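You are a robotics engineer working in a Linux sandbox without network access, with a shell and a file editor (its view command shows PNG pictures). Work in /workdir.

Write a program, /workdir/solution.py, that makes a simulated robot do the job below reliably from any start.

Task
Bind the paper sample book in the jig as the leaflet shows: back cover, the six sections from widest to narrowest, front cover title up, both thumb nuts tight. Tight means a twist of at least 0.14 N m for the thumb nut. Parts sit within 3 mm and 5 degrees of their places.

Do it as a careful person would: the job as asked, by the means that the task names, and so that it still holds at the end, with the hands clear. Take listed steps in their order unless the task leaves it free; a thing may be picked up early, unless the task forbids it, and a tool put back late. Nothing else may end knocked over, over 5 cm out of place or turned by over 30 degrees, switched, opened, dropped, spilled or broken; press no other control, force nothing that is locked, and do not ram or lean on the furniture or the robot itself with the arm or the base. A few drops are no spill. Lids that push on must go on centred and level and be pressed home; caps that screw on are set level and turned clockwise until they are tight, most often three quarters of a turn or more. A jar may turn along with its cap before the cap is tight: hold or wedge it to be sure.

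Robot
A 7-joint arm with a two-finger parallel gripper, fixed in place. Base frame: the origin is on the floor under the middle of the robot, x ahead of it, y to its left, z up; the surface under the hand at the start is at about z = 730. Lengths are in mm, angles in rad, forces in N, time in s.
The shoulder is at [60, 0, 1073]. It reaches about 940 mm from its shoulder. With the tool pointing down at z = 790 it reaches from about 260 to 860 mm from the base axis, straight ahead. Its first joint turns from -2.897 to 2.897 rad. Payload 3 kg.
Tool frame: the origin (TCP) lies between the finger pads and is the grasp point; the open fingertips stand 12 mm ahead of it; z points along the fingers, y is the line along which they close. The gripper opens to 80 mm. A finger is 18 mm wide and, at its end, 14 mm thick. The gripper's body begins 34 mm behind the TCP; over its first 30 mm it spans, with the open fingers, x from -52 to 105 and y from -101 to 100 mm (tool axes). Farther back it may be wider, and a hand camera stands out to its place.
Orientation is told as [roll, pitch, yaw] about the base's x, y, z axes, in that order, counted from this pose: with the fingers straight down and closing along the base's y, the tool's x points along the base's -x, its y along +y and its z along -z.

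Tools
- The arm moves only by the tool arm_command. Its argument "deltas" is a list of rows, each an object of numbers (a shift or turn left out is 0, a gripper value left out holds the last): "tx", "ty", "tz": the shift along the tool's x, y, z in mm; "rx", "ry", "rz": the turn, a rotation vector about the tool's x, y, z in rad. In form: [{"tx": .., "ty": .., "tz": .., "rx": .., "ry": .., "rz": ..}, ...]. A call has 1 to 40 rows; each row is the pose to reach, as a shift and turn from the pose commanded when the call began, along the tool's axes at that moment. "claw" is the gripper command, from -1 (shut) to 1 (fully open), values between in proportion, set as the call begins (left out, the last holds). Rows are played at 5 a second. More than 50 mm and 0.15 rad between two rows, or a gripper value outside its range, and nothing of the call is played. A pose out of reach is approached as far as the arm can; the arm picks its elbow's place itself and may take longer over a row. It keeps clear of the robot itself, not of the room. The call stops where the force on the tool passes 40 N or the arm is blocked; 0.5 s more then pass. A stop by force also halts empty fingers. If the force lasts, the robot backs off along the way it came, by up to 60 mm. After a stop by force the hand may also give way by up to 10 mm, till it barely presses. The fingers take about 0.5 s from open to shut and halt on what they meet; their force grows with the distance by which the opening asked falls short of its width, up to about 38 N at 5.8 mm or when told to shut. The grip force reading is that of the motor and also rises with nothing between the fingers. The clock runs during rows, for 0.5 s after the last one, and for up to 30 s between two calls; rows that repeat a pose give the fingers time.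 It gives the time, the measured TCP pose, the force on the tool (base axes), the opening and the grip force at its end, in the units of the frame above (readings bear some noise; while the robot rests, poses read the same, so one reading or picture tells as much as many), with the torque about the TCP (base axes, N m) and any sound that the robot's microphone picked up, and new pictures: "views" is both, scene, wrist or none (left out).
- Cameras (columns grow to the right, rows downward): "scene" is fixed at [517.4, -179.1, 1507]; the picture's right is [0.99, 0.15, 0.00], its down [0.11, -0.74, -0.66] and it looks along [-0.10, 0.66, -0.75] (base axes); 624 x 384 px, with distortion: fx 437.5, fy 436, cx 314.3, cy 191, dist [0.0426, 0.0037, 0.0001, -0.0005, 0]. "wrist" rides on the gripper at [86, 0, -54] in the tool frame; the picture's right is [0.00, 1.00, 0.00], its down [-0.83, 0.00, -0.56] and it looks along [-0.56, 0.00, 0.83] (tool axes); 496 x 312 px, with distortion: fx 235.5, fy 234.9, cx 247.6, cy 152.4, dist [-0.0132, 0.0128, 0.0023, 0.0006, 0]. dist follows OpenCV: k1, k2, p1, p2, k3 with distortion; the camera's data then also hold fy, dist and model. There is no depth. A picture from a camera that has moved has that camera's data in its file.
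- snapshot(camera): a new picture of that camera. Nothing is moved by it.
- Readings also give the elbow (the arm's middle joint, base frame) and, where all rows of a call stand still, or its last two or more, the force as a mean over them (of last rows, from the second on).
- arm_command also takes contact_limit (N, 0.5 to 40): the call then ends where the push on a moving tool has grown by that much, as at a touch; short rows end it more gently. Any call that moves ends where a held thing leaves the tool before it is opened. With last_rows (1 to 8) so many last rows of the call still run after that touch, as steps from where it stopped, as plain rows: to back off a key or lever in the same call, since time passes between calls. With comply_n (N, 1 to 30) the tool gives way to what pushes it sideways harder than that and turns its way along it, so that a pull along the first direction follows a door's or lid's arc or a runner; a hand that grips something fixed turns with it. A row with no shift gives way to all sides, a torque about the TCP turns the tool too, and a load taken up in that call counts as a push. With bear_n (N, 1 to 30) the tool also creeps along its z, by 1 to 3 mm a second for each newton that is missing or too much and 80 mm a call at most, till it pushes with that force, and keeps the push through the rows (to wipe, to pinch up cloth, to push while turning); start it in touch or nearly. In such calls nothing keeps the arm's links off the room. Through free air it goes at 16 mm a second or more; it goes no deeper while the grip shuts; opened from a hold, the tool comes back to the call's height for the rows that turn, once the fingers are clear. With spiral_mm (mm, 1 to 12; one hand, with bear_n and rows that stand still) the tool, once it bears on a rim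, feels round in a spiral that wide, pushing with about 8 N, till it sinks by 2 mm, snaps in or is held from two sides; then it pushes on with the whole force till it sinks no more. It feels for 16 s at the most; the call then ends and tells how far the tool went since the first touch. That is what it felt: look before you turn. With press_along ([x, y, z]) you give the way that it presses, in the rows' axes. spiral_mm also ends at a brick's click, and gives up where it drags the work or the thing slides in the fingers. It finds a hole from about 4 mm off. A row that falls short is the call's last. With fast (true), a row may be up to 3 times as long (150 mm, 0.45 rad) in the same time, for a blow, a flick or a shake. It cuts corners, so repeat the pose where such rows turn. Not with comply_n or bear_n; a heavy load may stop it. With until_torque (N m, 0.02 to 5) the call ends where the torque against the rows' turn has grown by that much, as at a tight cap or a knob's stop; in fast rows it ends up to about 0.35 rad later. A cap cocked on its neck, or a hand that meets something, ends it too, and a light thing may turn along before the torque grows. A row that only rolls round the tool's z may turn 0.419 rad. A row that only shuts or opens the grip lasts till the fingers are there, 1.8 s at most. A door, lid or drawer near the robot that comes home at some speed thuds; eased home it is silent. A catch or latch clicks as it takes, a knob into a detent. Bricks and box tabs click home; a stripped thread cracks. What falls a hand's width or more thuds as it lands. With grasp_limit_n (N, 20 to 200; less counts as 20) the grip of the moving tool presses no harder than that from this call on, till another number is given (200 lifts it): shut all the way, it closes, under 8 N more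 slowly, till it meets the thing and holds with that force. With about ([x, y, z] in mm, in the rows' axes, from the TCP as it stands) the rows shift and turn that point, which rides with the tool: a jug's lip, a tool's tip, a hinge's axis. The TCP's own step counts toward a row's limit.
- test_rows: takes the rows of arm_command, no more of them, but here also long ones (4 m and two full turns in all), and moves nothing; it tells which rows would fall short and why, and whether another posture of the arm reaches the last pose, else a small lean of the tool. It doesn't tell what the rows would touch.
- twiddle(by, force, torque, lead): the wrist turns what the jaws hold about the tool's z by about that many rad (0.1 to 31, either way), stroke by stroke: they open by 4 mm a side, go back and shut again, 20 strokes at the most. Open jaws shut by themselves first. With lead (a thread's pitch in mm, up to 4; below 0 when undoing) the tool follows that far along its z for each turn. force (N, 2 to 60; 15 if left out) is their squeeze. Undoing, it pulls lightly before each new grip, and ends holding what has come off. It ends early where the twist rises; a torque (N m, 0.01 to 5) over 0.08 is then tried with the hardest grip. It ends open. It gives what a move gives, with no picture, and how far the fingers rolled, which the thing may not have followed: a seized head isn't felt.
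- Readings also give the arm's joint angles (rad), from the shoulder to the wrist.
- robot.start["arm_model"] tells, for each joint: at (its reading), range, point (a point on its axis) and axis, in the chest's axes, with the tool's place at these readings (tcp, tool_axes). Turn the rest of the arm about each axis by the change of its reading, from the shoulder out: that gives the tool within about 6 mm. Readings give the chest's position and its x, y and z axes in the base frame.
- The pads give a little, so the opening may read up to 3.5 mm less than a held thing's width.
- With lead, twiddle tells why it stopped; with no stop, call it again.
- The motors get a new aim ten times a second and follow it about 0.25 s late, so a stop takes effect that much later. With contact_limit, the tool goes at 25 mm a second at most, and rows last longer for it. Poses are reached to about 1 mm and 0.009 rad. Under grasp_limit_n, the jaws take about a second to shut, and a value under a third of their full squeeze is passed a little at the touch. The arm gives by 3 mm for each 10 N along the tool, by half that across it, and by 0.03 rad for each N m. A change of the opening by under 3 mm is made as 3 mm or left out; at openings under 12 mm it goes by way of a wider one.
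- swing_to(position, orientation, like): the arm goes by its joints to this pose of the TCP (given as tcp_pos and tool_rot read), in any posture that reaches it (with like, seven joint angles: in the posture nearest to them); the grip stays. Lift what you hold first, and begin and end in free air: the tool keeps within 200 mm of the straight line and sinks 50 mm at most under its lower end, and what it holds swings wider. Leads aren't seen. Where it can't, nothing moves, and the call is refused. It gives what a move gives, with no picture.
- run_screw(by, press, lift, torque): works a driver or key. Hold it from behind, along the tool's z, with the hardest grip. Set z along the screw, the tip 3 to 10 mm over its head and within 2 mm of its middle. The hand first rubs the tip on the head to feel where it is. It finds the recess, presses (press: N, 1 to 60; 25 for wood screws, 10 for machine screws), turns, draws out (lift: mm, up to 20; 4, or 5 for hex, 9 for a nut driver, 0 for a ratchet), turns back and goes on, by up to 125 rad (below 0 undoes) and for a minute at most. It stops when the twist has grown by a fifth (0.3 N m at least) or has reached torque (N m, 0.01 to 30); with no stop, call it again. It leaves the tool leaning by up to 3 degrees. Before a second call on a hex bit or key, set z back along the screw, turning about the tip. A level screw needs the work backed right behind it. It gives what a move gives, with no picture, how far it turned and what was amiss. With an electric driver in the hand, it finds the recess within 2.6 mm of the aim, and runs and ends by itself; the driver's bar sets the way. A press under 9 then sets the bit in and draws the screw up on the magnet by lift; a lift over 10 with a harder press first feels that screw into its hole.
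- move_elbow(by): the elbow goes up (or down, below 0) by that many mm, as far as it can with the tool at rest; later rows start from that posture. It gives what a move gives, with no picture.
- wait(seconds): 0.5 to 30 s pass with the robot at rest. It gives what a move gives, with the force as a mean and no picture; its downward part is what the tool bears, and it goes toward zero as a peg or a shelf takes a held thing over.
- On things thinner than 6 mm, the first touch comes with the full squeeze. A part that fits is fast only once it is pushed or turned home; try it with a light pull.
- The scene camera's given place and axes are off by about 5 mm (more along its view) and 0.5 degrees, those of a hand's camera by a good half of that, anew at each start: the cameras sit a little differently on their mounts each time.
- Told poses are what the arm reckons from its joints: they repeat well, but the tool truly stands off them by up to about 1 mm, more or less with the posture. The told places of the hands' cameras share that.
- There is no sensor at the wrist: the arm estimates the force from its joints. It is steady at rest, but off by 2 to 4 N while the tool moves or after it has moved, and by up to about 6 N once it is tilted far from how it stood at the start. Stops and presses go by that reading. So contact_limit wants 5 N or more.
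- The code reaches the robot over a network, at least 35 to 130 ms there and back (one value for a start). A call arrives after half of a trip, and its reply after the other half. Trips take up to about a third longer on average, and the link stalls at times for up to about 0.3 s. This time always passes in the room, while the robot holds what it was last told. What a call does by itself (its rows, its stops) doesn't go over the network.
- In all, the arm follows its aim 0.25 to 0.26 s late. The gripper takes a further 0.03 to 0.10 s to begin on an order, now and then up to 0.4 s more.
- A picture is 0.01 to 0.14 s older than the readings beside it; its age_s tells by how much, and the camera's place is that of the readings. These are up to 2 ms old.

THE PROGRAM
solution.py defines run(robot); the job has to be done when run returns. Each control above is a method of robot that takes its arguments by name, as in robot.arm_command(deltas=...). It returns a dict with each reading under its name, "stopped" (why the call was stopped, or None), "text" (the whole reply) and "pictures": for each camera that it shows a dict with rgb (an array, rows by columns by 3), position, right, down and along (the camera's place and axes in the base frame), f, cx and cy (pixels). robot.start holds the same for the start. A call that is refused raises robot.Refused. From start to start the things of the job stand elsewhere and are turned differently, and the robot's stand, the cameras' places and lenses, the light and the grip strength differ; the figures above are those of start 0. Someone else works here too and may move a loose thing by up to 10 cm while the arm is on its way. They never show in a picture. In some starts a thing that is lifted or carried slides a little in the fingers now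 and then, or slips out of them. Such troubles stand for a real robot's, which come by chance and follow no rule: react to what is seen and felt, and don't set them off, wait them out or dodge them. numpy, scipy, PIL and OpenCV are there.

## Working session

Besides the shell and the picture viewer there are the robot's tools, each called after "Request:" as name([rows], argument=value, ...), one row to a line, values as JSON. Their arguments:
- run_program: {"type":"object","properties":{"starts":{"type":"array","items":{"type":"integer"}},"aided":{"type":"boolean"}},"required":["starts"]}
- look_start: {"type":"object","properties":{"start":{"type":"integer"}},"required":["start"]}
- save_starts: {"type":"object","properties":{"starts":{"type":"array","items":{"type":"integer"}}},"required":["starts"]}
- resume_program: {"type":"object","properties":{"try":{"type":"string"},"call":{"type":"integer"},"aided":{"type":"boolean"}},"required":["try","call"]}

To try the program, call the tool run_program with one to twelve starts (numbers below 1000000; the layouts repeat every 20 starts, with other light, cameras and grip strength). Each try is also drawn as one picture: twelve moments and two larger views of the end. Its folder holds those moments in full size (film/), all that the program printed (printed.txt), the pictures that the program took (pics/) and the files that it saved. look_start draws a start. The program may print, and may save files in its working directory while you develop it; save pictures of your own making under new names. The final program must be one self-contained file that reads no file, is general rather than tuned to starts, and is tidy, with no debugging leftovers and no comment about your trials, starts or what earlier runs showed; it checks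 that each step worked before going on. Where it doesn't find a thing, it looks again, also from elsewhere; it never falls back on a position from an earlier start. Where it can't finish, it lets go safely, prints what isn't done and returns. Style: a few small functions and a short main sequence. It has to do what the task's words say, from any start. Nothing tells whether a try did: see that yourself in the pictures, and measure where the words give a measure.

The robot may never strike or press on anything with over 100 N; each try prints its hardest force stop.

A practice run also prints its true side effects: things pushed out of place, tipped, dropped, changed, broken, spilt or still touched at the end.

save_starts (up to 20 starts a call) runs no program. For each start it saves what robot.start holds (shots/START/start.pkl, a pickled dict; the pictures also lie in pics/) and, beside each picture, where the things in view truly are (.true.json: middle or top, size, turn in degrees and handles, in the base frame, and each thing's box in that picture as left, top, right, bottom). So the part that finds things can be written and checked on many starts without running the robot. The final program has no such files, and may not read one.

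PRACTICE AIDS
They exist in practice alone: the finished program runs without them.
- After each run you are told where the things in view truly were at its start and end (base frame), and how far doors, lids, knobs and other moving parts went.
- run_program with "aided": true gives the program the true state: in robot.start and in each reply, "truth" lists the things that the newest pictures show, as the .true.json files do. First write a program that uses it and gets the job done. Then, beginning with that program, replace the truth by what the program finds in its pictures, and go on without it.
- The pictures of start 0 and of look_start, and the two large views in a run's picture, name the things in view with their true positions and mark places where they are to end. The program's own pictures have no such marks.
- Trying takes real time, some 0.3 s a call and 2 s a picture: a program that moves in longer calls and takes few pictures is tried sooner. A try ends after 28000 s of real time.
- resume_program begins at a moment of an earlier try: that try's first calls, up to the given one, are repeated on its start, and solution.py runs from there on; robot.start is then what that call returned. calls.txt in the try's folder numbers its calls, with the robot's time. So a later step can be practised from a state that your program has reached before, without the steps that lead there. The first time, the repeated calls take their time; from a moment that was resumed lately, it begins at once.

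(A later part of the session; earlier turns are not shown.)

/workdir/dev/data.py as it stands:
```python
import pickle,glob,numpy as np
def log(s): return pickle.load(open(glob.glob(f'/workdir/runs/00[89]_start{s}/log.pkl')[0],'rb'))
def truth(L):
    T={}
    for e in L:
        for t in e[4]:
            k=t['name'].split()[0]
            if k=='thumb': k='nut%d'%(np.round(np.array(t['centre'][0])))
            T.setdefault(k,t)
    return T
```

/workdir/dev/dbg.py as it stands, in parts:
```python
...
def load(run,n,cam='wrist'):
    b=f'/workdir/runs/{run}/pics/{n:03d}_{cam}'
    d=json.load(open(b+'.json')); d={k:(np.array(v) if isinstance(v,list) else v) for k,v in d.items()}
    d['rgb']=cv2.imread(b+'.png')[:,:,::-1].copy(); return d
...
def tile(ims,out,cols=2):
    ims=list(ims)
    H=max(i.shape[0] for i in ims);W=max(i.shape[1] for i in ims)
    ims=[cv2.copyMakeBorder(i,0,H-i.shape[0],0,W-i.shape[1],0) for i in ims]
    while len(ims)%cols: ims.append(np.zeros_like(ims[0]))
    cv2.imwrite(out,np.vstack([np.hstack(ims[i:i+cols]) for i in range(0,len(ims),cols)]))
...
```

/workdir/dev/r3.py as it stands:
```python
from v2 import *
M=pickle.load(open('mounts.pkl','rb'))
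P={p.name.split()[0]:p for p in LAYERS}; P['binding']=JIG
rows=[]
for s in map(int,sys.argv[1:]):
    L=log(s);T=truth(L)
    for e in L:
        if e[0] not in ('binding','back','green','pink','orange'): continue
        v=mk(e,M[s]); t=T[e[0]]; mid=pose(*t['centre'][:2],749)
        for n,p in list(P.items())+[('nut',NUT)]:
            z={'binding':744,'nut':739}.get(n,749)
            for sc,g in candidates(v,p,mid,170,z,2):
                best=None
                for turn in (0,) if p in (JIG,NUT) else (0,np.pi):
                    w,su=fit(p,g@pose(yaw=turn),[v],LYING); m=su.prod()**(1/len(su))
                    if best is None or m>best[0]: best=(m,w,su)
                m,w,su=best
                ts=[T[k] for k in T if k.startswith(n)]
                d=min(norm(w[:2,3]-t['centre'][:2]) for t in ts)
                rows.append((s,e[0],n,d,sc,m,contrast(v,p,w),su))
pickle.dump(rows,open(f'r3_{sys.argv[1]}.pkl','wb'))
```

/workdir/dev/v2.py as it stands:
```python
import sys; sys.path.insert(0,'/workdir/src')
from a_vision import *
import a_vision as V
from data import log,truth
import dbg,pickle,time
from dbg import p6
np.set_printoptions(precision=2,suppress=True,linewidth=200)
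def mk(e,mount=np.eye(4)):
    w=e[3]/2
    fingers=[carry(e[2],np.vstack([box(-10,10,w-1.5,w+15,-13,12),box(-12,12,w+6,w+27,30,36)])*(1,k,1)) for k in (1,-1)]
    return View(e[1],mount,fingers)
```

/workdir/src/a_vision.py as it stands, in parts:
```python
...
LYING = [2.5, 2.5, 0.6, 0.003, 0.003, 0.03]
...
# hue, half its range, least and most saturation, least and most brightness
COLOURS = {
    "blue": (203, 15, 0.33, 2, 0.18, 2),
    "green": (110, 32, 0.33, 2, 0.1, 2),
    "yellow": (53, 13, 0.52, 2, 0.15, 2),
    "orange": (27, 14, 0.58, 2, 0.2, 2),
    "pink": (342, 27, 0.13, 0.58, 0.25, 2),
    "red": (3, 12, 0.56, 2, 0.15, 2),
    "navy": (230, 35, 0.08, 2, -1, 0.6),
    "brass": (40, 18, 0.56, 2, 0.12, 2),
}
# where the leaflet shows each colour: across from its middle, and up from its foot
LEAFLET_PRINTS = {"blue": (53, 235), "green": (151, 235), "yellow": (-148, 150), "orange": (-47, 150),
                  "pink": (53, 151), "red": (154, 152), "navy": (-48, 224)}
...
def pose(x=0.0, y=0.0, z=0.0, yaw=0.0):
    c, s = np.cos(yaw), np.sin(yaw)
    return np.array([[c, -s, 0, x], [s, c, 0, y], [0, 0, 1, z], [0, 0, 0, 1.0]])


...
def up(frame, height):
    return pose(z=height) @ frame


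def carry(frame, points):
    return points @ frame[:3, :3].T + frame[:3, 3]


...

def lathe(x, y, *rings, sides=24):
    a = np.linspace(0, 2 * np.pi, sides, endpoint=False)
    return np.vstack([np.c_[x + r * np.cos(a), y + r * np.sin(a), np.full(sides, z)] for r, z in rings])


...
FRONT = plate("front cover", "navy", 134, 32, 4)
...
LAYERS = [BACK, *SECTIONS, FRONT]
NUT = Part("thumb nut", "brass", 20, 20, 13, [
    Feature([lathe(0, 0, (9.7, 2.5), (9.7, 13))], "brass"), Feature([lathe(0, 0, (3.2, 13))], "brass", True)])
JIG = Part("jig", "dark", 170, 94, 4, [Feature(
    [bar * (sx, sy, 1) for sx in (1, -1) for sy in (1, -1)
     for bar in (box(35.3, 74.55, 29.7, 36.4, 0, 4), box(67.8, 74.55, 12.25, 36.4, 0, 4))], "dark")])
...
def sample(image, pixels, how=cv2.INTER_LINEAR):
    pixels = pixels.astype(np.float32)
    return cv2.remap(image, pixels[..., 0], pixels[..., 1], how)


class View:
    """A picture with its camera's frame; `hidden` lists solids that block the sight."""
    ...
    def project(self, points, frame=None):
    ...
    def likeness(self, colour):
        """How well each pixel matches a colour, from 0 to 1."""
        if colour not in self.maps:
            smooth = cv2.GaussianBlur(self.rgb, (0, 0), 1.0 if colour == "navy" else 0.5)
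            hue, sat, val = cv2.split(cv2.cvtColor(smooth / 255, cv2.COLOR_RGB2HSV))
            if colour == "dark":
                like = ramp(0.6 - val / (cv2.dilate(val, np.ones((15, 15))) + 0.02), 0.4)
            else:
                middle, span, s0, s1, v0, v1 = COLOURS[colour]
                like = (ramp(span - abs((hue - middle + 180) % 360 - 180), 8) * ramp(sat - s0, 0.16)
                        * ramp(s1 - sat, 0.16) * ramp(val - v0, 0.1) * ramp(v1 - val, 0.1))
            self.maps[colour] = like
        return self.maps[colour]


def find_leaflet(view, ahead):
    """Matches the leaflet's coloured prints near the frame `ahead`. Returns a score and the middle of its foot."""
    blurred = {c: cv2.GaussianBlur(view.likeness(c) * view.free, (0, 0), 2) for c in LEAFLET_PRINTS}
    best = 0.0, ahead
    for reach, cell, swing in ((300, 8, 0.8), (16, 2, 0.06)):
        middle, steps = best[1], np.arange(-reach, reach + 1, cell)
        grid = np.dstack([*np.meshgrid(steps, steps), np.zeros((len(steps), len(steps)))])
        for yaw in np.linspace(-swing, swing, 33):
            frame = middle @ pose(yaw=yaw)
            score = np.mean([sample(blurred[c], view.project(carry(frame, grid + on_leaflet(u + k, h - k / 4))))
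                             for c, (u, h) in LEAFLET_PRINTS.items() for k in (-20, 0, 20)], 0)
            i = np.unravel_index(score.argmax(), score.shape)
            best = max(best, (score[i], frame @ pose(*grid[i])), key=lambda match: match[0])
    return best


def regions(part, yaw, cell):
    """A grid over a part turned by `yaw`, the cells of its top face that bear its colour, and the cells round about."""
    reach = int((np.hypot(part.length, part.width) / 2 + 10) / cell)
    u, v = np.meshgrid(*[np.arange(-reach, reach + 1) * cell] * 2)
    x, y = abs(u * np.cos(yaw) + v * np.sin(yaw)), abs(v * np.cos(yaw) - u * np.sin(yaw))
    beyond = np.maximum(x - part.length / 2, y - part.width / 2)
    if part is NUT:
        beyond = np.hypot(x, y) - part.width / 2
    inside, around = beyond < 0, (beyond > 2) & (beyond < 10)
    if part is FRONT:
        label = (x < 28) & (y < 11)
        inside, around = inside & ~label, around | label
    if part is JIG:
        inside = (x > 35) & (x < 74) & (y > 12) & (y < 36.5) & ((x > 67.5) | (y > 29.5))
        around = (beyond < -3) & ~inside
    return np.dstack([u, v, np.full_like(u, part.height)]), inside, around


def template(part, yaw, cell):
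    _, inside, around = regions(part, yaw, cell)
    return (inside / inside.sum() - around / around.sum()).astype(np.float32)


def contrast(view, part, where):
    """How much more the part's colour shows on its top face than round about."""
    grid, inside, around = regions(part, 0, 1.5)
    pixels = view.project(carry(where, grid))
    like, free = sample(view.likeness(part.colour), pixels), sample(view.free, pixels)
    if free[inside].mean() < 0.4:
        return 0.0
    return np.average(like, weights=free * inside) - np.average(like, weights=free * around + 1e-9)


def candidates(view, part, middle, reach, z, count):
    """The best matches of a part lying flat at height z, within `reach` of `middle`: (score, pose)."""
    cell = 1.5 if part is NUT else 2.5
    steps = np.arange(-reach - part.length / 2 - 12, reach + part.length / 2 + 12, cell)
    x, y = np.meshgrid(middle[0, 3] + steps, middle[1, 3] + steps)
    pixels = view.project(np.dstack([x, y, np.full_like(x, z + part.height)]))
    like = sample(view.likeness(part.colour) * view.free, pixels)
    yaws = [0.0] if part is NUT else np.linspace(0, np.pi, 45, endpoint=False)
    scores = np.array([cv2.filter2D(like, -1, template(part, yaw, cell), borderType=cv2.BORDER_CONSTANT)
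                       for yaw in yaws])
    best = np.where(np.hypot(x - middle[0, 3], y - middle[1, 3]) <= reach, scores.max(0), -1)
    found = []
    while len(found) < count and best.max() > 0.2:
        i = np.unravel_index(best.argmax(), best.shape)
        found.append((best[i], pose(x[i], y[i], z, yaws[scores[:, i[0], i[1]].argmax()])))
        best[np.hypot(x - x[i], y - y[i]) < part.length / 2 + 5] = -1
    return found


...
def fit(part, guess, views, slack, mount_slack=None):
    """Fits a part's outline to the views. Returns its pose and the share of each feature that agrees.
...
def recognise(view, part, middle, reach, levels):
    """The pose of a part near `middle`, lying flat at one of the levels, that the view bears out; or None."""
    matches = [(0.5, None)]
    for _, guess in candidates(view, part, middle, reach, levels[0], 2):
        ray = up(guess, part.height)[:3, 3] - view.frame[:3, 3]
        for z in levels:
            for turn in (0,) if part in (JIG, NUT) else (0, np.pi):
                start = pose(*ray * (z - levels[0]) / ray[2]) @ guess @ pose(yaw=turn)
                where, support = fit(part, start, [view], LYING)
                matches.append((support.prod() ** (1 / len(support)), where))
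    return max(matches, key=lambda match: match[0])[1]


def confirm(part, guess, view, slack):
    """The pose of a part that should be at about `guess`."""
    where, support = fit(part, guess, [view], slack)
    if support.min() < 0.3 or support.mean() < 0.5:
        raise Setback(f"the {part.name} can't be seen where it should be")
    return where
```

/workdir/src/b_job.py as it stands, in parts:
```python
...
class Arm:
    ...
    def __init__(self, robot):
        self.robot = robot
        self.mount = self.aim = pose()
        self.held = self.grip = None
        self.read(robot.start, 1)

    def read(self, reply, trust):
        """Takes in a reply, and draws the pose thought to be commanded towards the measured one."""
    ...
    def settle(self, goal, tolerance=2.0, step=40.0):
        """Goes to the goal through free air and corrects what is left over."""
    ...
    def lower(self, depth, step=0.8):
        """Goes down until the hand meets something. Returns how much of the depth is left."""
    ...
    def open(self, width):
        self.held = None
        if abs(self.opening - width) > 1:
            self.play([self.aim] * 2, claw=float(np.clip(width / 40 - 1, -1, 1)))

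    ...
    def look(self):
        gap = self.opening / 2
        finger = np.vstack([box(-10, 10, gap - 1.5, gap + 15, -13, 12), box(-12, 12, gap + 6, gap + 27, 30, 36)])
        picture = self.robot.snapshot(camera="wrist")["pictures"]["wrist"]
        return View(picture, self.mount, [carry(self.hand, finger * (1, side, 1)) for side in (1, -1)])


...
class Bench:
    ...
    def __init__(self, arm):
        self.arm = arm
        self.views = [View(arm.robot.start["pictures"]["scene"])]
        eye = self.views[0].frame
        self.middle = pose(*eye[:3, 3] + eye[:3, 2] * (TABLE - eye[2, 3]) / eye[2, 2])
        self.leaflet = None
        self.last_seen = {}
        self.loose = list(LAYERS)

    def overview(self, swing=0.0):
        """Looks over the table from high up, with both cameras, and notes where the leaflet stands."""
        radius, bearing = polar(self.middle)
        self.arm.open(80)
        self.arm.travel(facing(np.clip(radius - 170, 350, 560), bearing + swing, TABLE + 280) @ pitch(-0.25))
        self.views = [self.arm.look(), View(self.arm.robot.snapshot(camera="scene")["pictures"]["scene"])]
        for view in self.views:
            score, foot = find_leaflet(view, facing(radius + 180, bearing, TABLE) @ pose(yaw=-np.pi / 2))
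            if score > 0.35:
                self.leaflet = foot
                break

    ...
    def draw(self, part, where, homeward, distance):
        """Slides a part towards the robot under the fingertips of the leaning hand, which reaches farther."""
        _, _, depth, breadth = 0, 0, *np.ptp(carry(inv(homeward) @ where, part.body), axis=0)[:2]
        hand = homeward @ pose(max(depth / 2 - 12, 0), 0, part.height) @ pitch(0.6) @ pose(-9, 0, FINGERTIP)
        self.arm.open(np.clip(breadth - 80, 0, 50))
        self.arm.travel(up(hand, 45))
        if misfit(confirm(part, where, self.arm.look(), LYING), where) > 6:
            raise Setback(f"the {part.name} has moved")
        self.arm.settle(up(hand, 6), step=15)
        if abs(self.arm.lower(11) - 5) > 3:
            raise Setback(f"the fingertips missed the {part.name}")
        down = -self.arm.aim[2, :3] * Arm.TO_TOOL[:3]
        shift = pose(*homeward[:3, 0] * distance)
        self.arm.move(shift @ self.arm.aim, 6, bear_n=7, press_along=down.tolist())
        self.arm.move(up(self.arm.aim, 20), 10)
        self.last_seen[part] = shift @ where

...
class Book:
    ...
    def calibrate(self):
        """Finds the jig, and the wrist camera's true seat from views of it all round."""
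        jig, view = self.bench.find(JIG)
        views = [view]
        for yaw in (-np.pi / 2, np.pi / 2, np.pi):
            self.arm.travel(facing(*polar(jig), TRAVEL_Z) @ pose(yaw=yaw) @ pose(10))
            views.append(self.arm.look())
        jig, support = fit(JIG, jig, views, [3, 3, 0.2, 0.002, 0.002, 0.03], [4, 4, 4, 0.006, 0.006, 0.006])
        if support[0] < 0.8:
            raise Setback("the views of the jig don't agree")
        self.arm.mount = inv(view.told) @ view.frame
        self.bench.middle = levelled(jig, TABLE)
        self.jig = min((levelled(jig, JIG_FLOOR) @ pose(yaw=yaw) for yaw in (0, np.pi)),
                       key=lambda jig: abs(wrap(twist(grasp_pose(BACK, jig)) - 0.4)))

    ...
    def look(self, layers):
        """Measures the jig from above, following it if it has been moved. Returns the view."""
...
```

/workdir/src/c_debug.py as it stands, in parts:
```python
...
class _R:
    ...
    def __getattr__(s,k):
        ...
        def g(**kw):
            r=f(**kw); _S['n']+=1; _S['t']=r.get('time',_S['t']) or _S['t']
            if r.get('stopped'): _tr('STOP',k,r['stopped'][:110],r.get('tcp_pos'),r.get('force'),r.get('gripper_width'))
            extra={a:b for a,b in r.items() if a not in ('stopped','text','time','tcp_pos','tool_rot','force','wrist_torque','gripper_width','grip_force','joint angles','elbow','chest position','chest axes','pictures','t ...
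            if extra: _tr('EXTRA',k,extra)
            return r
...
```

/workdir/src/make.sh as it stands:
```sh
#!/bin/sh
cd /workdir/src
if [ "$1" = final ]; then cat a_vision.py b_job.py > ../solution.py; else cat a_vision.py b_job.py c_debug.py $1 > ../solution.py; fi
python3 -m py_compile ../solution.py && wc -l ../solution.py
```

```bash
cd /workdir/src; python3 - <<'E'
s=open('a_vision.py').read()
old=s[s.index('def regions(part'):s.index('def candidates(')]
new='''def template(part, yaw, cell):
    """Weights that reward the part's colour on its top face and punish it round about."""
    reach = int((np.hypot(part.length, part.width) / 2 + 10) / cell)
    u, v = np.meshgrid(*[np.arange(-reach, reach + 1) * cell] * 2)
    x, y = abs(u * np.cos(yaw) + v * np.sin(yaw)), abs(v * np.cos(yaw) - u * np.sin(yaw))
    beyond = np.maximum(x - part.length / 2, y - part.width / 2)
    if part is NUT:
        beyond = np.hypot(x, y) - part.width / 2
    inside, around = beyond < 0, (beyond > 2) & (beyond < 10)
    if part is FRONT:
        label = (x < 28) & (y < 11)
        inside, around = inside & ~label, around | label
    if part is JIG:
        inside = (x > 35) & (x < 74) & (y > 12) & (y < 36.5) & ((x > 67.5) | (y > 29.5))
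        around = (beyond < -3) & ~inside
    return (inside / inside.sum() - around / around.sum()).astype(np.float32)


def has_colours(view, part, where):
    """Whether a layer shows its colour at both ends and in the middle, where the front cover has its label."""
    for x in (-54, 0, 54):
        pixels = view.project(carry(where, patch(8, 8) + (x, 0, part.height)))
        seen = sample(view.free, pixels) > 0.99
        colour = "white" if part is FRONT and x == 0 else part.colour
        if seen.sum() > 20 and sample(view.likeness(colour), pixels)[seen].mean() < 0.5:
            return False
    return True


'''
s=s.replace(old,new)
s=s.replace('''def lathe(''','''def patch(half_x, half_y, cell=1):
    x, y = np.meshgrid(np.arange(-half_x, half_x + cell / 2, cell), np.arange(-half_y, half_y + cell / 2, cell))
    return np.dstack([x, y, np.zeros_like(x)])


def lathe(''')
old=s[s.index('COLOURS = {'):s.index('# where the leaflet')]
new='''COLOURS = {
    "blue": (206, 14, 0.42, 2, 0.2, 2),
    "green": (114, 28, 0.33, 2, 0.1, 2),
    "yellow": (56, 15, 0.46, 2, 0.15, 2),
    "orange": (27, 15, 0.6, 2, 0.2, 2),
    "pink": (308, 46, 0.1, 0.58, 0.25, 2),
    "red": (2, 12, 0.56, 2, 0.15, 2),
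    "navy": (225, 24, 0.18, 0.58, -1, 0.6),
    "brass": (43, 18, 0.52, 2, 0.12, 2),
    "white": (0, 360, -1, 0.22, 0.2, 2),
}
'''
s=s.replace(old,new)
s=s.replace('''        middle, steps = best[1], np.arange(-reach, reach + 1, cell)
        grid = np.dstack([*np.meshgrid(steps, steps), np.zeros((len(steps), len(steps)))])
''','''        middle, grid = best[1], patch(reach, reach, cell)
''')
open('a_vision.py','w').write(s)
E
cd ../dev; python3 - <<'E'
s=open('v2.py').read()
s=s.replace("def mk(e,mount=np.eye(4)):","GAIN=pickle.load(open('/workdir/dev/gains.pkl','rb'))\ndef mk(e,mount=np.eye(4),gain=1):").replace("View(e[1],mount,fingers)","View({**e[1],'rgb':e[1]['rgb']*gain},mount,fingers)")
open('v2.py','w').write(s)
s=open('r3.py').read()
s=s.replace("mk(e,M[s])","mk(e,M[s],GAIN[s])").replace("contrast(v,p,w)","float(p in (JIG,NUT) or has_colours(v,p,w))").replace("for sc,g in candidates(v,p,mid,170,z,2):","for sc,g in candidates(v,p,mid,170,z,2):\n                if p is JIG and e[0]!='binding': continue")
open('r3.py','w').write(s)
E
cat > r3s.py <<'E'
import pickle,numpy as np
np.set_printoptions(precision=2,suppress=True,linewidth=200)
R=pickle.load(open('r3_0.pkl','rb'))+pickle.load(open('r3_10.pkl','rb'))
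for n in sorted({r[2] for r in R}):
    t=[r for r in R if r[2]==n and r[3]<12]; f=[r for r in R if r[2]==n and r[3]>=12]
    F=lambda r:f'{r[0]}{r[1][:2]} d{r[3]:.0f} sc{r[4]:.2f} m{r[5]:.2f};'
    print(n,len(t),len(f),'colour-rejected true:',*[F(r) for r in t if not r[6]])
    print('  true ',*[F(r) for r in sorted(t,key=lambda r:r[5])[:6]])
    print('  false',*[F(r) for r in sorted([r for r in f if r[6]],key=lambda r:-r[5])[:6]])
E
time (python3 r3.py 0 1 2 3 4 5 6 7 8 9 & python3 r3.py 10 11 12 13 14 15 16 17 18 19; wait); python3 r3s.py
```

```text
back 20 43 colour-rejected true:
  true  7ba d2 sc0.89 m0.71; 10ba d1 sc0.88 m0.74; 8ba d3 sc0.80 m0.74; 3ba d1 sc0.87 m0.77; 9ba d2 sc0.89 m0.79; 16ba d2 sc0.91 m0.79;
  false
binding 20 20 colour-rejected true:
  true  5bi d2 sc0.90 m0.99; 2bi d2 sc0.88 m0.99; 8bi d1 sc0.87 m0.99; 9bi d2 sc0.82 m0.99; 11bi d0 sc0.86 m0.99; 12bi d2 sc0.84 m0.99;
  false 9bi d161 sc0.45 m0.61; 15bi d163 sc0.44 m0.60; 18bi d153 sc0.41 m0.56; 4bi d157 sc0.43 m0.50; 13bi d165 sc0.37 m0.49; 7bi d111 sc0.44 m0.49;
blue 40 49 colour-rejected true:
  true  5or d6 sc0.78 m0.41; 7pi d2 sc0.96 m0.86; 14pi d2 sc0.97 m0.90; 8pi d2 sc0.97 m0.91; 16pi d1 sc0.97 m0.94; 3pi d2 sc0.97 m0.95;
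  false
front 26 86 colour-rejected true:
  true  7or d2 sc0.71 m0.85; 17or d2 sc0.75 m0.87; 6or d1 sc0.75 m0.87; 16or d2 sc0.76 m0.88; 2or d2 sc0.73 m0.88; 10or d1 sc0.75 m0.88;
  false 7or d97 sc0.33 m0.25; 10or d95 sc0.33 m0.20; 15or d95 sc0.35 m0.17; 1or d94 sc0.35 m0.00; 12or d97 sc0.34 m0.00;
green 20 20 colour-rejected true:
  true  0gr d1 sc0.96 m0.89; 14gr d1 sc0.97 m0.90; 13gr d2 sc0.98 m0.91; 10gr d1 sc0.98 m0.91; 15gr d1 sc0.98 m0.92; 7gr d3 sc0.97 m0.93;
  false
nut 81 116 colour-rejected true:
  true  7pi d3 sc0.25 m0.00; 10pi d7 sc0.36 m0.24; 18pi d7 sc0.44 m0.27; 6or d11 sc0.83 m0.29; 18bi d6 sc0.78 m0.37; 10or d11 sc0.88 m0.37;
  false 13bi d14 sc0.30 m0.62; 13gr d149 sc0.62 m0.60; 13ba d160 sc0.49 m0.59; 13pi d180 sc0.26 m0.58; 15pi d276 sc0.40 m0.57; 8pi d271 sc0.27 m0.55;
orange 20 22 colour-rejected true: 2or d2 sc0.88 m0.80; 8or d4 sc0.70 m0.47;
  true  8or d4 sc0.70 m0.47; 2or d2 sc0.88 m0.80; 3or d2 sc0.95 m0.90; 14or d2 sc0.98 m0.93; 0or d2 sc0.95 m0.94; 10or d2 sc0.96 m0.94;
  false
pink 20 20 colour-rejected true:
  true  7pi d2 sc0.94 m0.90; 8pi d1 sc0.96 m0.90; 0pi d2 sc0.96 m0.91; 12pi d1 sc0.96 m0.92; 3pi d2 sc0.95 m0.93; 17pi d2 sc0.95 m0.93;
  false
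red 34 46 colour-rejected true:
  true  2ba d7 sc0.48 m0.33; 6ba d5 sc0.56 m0.72; 14ba d3 sc0.50 m0.76; 9gr d2 sc0.95 m0.82; 7gr d2 sc0.97 m0.86; 1gr d1 sc0.97 m0.87;
  false
yellow 39 56 colour-rejected true:
  true  9gr d1 sc0.97 m0.91; 6ba d1 sc0.92 m0.91; 15ba d2 sc0.94 m0.92; 9ba d3 sc0.91 m0.93; 4ba d2 sc0.93 m0.93; 12ba d2 sc0.90 m0.93;
  false
real	1m49.066s
user	3m35.446s
sys	0m0.252s
```

```bash
cd /workdir/dev; cat > r4.py <<'E'
from v2 import *
M=pickle.load(open('mounts.pkl','rb'))
ims=[]
for s in (8,2,13):
    L=log(s);T=truth(L)
    e=[e for e in L if e[0]=='orange'][0]; v=mk(e,M[s],GAIN[s]); t=T['orange']
    ims.append(e[1]['rgb'][:,:,::-1]); ims.append(v.rgb.clip(0,255).astype(np.uint8)[:,:,::-1]); ims.append((np.dstack([v.likeness('navy'),v.likeness('brass'),v.likeness('orange')])*255).astype(np.uint8))
    F=pose(*t['centre'][:2],755,np.radians(t['yaw']))
    for x in (-54,-27,0,27,54):
        px=v.project(carry(F,np.array([[[x,0,0.]]]))); c=sample(e[1]['rgb'],px); d=sample(v.rgb,px); print(s,x,c,cv2.cvtColor(d/255,cv2.COLOR_RGB2HSV))
dbg.tile(ims,'../v/a.png',3)
E
python3 r4.py
```

```text
8 -54 [[[146  61  15]]] [[[24.19  0.87  0.5 ]]]
8 -27 [[[148  62  14]]] [[[24.31  0.88  0.51]]]
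8 0 [[[192  90  22]]] [[[27.33  0.85  0.66]]]
8 27 [[[247 162  72]]] [[[35.71  0.62  0.85]]]
8 54 [[[248 183 101]]] [[[39.95  0.46  0.85]]]
2 -54 [[[161  71  20]]] [[[23.72  0.86  0.58]]]
2 -27 [[[167  74  22]]] [[[23.68  0.85  0.6 ]]]
2 0 [[[195  94  28]]] [[[25.77  0.83  0.71]]]
2 27 [[[246 135  40]]] [[[30.2   0.81  0.89]]]
2 54 [[[254 179  78]]] [[[38.4   0.64  0.92]]]
13 -54 [[[123  54  13]]] [[[23.53  0.87  0.44]]]
13 -27 [[[122  54  12]]] [[[24.14  0.88  0.44]]]
13 0 [[[135  60  14]]] [[[24.06  0.87  0.48]]]
13 27 [[[196 103  26]]] [[[28.77  0.83  0.7 ]]]
13 54 [[[234 149  55]]] [[[33.24  0.71  0.84]]]
```

View /workdir/v/a.png

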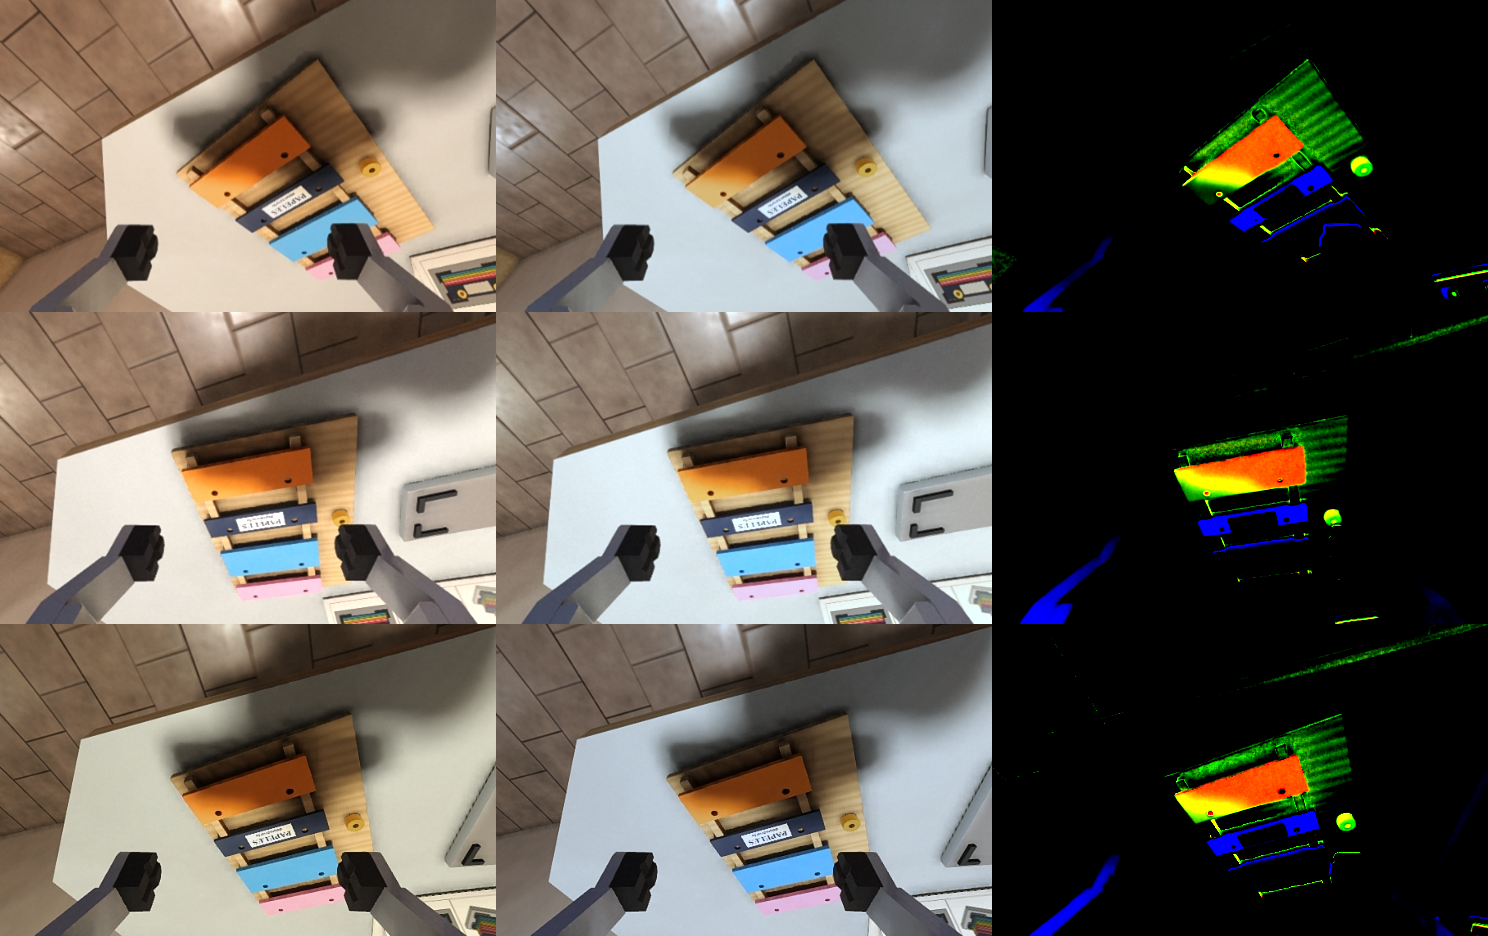

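```bash
cd /workdir/src; python3 - <<'E'
s=open('a_vision.py').read()
old=s[s.index('def has_colours('):s.index('def candidates(')]
new='''def has_colours(view, part, where):
    """Whether a layer shows its colour at an end and in the middle, where only the front cover has a label."""
    spots = [view.project(carry(where, patch(8, 8) + (x, 0, part.height))) for x in (0, -54, 54)]
    middle, *ends = [sample(view.likeness(part.colour), pixels).mean() > 0.45 for pixels in spots]
    return any(ends) and middle != (part is FRONT)


'''
s=s.replace(old,new)
s=s.replace('''    "white": (0, 360, -1, 0.22, 0.2, 2),\n''','')
s=s.replace('''            if colour == "dark":''','''            sat += 0.6 * np.maximum(val - 0.6, 0)  # highlights are washed out
            if colour == "dark":''')
s=s.replace('"pink": (308, 46, 0.1, 0.58, 0.25, 2)','"pink": (308, 46, 0.22, 0.62, 0.25, 2)').replace('"brass": (43, 18, 0.52,','"brass": (43, 18, 0.56,')
open('a_vision.py','w').write(s)
E
cd ../dev; time (python3 r3.py 0 1 2 3 4 5 6 7 8 9 & python3 r3.py 10 11 12 13 14 15 16 17 18 19; wait); python3 r3s.py
```

```text
back 20 43 colour-rejected true:
  true  7ba d2 sc0.89 m0.71; 10ba d1 sc0.88 m0.73; 8ba d3 sc0.80 m0.76; 3ba d1 sc0.87 m0.77; 16ba d2 sc0.91 m0.78; 9ba d2 sc0.89 m0.79;
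  false
binding 20 20 colour-rejected true:
  true  5bi d2 sc0.90 m0.99; 2bi d2 sc0.88 m0.99; 8bi d1 sc0.87 m0.99; 9bi d2 sc0.82 m0.99; 11bi d0 sc0.86 m0.99; 12bi d2 sc0.84 m0.99;
  false 9bi d161 sc0.45 m0.61; 15bi d163 sc0.44 m0.60; 18bi d153 sc0.41 m0.56; 4bi d157 sc0.43 m0.50; 13bi d165 sc0.37 m0.49; 7bi d111 sc0.44 m0.49;
blue 40 48 colour-rejected true:
  true  7pi d2 sc0.97 m0.86; 14pi d2 sc0.97 m0.90; 8pi d2 sc0.97 m0.91; 16pi d1 sc0.97 m0.94; 3pi d2 sc0.97 m0.95; 0pi d1 sc0.99 m0.96;
  false 15bi d66 sc0.46 m0.00;
front 26 86 colour-rejected true:
  true  7or d2 sc0.71 m0.85; 17or d2 sc0.75 m0.87; 6or d1 sc0.75 m0.87; 16or d2 sc0.76 m0.88; 2or d2 sc0.73 m0.88; 12or d1 sc0.76 m0.88;
  false 4ba d541 sc0.29 m0.42; 10ba d546 sc0.28 m0.41; 3ba d469 sc0.27 m0.40; 15ba d551 sc0.29 m0.38; 5ba d565 sc0.28 m0.36; 14ba d536 sc0.29 m0.36;
green 20 20 colour-rejected true:
  true  0gr d1 sc0.96 m0.89; 14gr d1 sc0.97 m0.90; 13gr d2 sc0.98 m0.91; 10gr d1 sc0.98 m0.91; 15gr d1 sc0.98 m0.92; 7gr d3 sc0.96 m0.93;
  false
nut 84 98 colour-rejected true:
  true  7pi d3 sc0.22 m0.00; 10pi d7 sc0.34 m0.24; 18pi d7 sc0.42 m0.27; 6or d11 sc0.82 m0.29; 1bi d6 sc0.79 m0.37; 10or d11 sc0.86 m0.37;
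  false 9pi d293 sc0.28 m0.62; 15pi d275 sc0.30 m0.59; 19ba d81 sc0.48 m0.58; 13bi d14 sc0.35 m0.57; 8ba d71 sc0.44 m0.54; 18ba d54 sc0.51 m0.52;
orange 20 22 colour-rejected true:
  true  8or d1 sc0.83 m0.83; 3or d2 sc0.96 m0.90; 2or d2 sc0.91 m0.91; 14or d2 sc0.98 m0.93; 0or d2 sc0.96 m0.94; 10or d2 sc0.96 m0.94;
  false 19or d70 sc0.33 m0.21;
pink 20 20 colour-rejected true:
  true  7pi d2 sc0.94 m0.90; 8pi d1 sc0.96 m0.90; 0pi d2 sc0.96 m0.91; 3pi d2 sc0.96 m0.93; 12pi d1 sc0.97 m0.93; 17pi d2 sc0.95 m0.93;
  false
red 34 46 colour-rejected true: 9ba d5 sc0.51 m0.98; 13ba d2 sc0.60 m0.99; 15ba d3 sc0.69 m0.99;
  true  2ba d7 sc0.47 m0.33; 6ba d5 sc0.56 m0.69; 14ba d3 sc0.50 m0.76; 9gr d2 sc0.95 m0.82; 7gr d2 sc0.97 m0.86; 1gr d1 sc0.97 m0.87;
  false 11ba d27 sc0.60 m0.32; 17ba d28 sc0.57 m0.31; 10ba d17 sc0.57 m0.29; 16ba d19 sc0.61 m0.19; 15bi d71 sc0.26 m0.12; 17bi d61 sc0.28 m0.11;
yellow 38 59 colour-rejected true:
  true  0gr d11 sc0.60 m0.11; 8gr d11 sc0.61 m0.14; 6ba d1 sc0.91 m0.91; 9gr d1 sc0.97 m0.91; 15ba d2 sc0.93 m0.92; 9ba d3 sc0.90 m0.93;
  false 10bi d57 sc0.51 m0.36; 5ba d68 sc0.32 m0.34; 3gr d17 sc0.46 m0.26; 14bi d74 sc0.35 m0.25; 18bi d67 sc0.40 m0.25; 16bi d67 sc0.37 m0.19;
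real	1m54.526s
user	3m45.036s
sys	0m0.301s
```

```bash
cd /workdir/src; python3 - <<'E'
s=open('a_vision.py').read()
old=s[s.index('    matches = [(0.5, None)]'):s.index('def confirm(')]
new='''    matches = [(0.6 if part in LAYERS else 0.75, None)]
    for _, guess in candidates(view, part, middle, reach, levels[0], 2):
        if part in LAYERS and not has_colours(view, part, guess):
            continue
        ray = up(guess, part.height)[:3, 3] - view.frame[:3, 3]
        for z in levels:
            for turn in (0, np.pi) if part in LAYERS else (0,):
                start = pose(*ray * (z - levels[0]) / ray[2]) @ guess @ pose(yaw=turn)
                where, support = fit(part, start, [view], LYING)
                matches.append((support.prod() ** (1 / len(support)), where))
    return max(matches, key=lambda match: match[0])[1]


'''
s=s.replace(old,new)
open('a_vision.py','w').write(s)
s=open('b_job.py').read()
s=s.replace('''        self.mount = self.aim = pose()
''','''        self.mount = self.aim = pose()
        self.tint = 1.0
''')
s=s.replace('''        return View(picture, self.mount, [carry''','''        picture = {**picture, "rgb": picture["rgb"] / self.tint}
        return View(picture, self.mount, [carry''')
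s=s.replace('''        self.views = [View(arm.robot.start["pictures"]["scene"])]
        eye = self.views[0].frame
''','''        self.views = []
        eye = View(arm.robot.start["pictures"]["scene"]).frame
''')
s=s.replace('''        self.views = [self.arm.look(), View(self.arm.robot.snapshot(camera="scene")["pictures"]["scene"])]
''','''        self.views = [self.arm.look()]
''')
s=s.replace('''        self.arm.mount = inv(view.told) @ view.frame
''','''        self.arm.mount = inv(view.told) @ view.frame
        grey = np.median(sample(view.rgb, view.project(carry(jig, patch(30, 25)))), (0, 1))
        self.arm.tint *= grey / grey.mean()
''')
s=s.replace('''        self.arm.settle(up(hand, 6), step=15)
        if abs(self.arm.lower(11) - 5) > 3:''','''        self.arm.settle(up(hand, 25), step=15)
        if self.arm.lower(20, 4) > 3 or abs(self.arm.lower(10) - 5) > 3:''')
s=s.replace("_, _, depth, breadth = 0, 0, *np.ptp(carry(inv(homeward) @ where, part.body), axis=0)[:2]","depth, breadth, _ = np.ptp(carry(inv(homeward) @ where, part.body), axis=0)")
open('b_job.py','w').write(s)
s=open('c_debug.py').read()
s=s.replace("'pictures','truth')","'pictures','truth','taken','mean force','stops so far')").replace("not a.startswith('joints allow')","not a.startswith(('joints allow','stopped in'))")
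open('c_debug.py','w').write(s)
E
./make.sh
```

```text
931 ../solution.py
```

Request:
run_program(starts=[7])

```text
start 7: the program ran to its end; ended at 380 s after 286 calls; force stops 0; side effects: none; picture: runs/011_start7/film.png
truly, at the start (base frame, mm): binding jig middle [495.0, 537.0, 739.0], turned -45.0 degrees; back cover middle [251.0, 623.0, 775.0], turned -37.0 degrees; blue paper section middle [694.0, 391.0, 752.0], turned -49.0 degrees; green paper section middle [391.0, 812.0, 752.0], turned -37.0 degrees; yellow paper section middle [302.0, 691.0, 752.0], turned -37.0 degrees; orange paper section middle [583.0, 295.0, 752.0], turned -49.0 degrees; pink paper section middle [754.0, 443.0, 752.0], turned -49.0 degrees; red paper section middle [346.0, 751.0, 752.0], turned -37.0 degrees; front cover middle [636.0, 341.0, 751.0], turned -49.0 degrees; thumb nut middle [386.0, 643.0, 745.0], turned -37.0 degrees; thumb nut middle [590.0, 428.0, 745.0], turned -49.0 degrees; left paper board middle [337.0, 704.0, 739.0], turned -37.0 degrees; right paper board middle [655.0, 383.0, 739.0], turned -49.0 degrees
truly, at the end (base frame, mm): binding jig middle [495.0, 537.0, 739.0], turned -45.0 degrees; back cover middle [495.0, 537.0, 770.0], turned -45.0 degrees; blue paper section middle [496.0, 536.0, 751.0], turned -45.0 degrees; green paper section middle [334.0, 734.0, 752.0], turned -37.0 degrees; yellow paper section middle [499.0, 540.0, 757.0], turned -45.0 degrees; orange paper section middle [583.0, 295.0, 752.0], turned -49.0 degrees; pink paper section middle [754.0, 443.0, 752.0], turned -49.0 degrees; red paper section middle [291.0, 677.0, 752.0], turned -36.0 degrees; front cover middle [636.0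, 341.0, 751.0], turned -49.0 degrees; thumb nut middle [386.0, 643.0, 745.0], turned -37.0 degrees; thumb nut middle [590.0, 428.0, 745.0], turned -49.0 degrees; sample book leaflet middle [696.0, 739.0, 863.0], turned -45.0 degrees; left paper board middle [336.0, 704.0, 739.0], turned -37.0 degrees; right paper board middle [655.0, 383.0, 739.0], turned -49.0 degrees
Setback: the green section sticks on the posts
Setback: the yellow section can't be seen where it should be
Setback: the yellow section can't be seen where it should be
Setback: the fingers can't get down beside the yellow section
Setback: the yellow section can't be seen where it should be
Setback: the fingers can't get down beside the yellow section
Setback: the yellow section can't be seen where it should be
Not done: the yellow section isn't in its place
```

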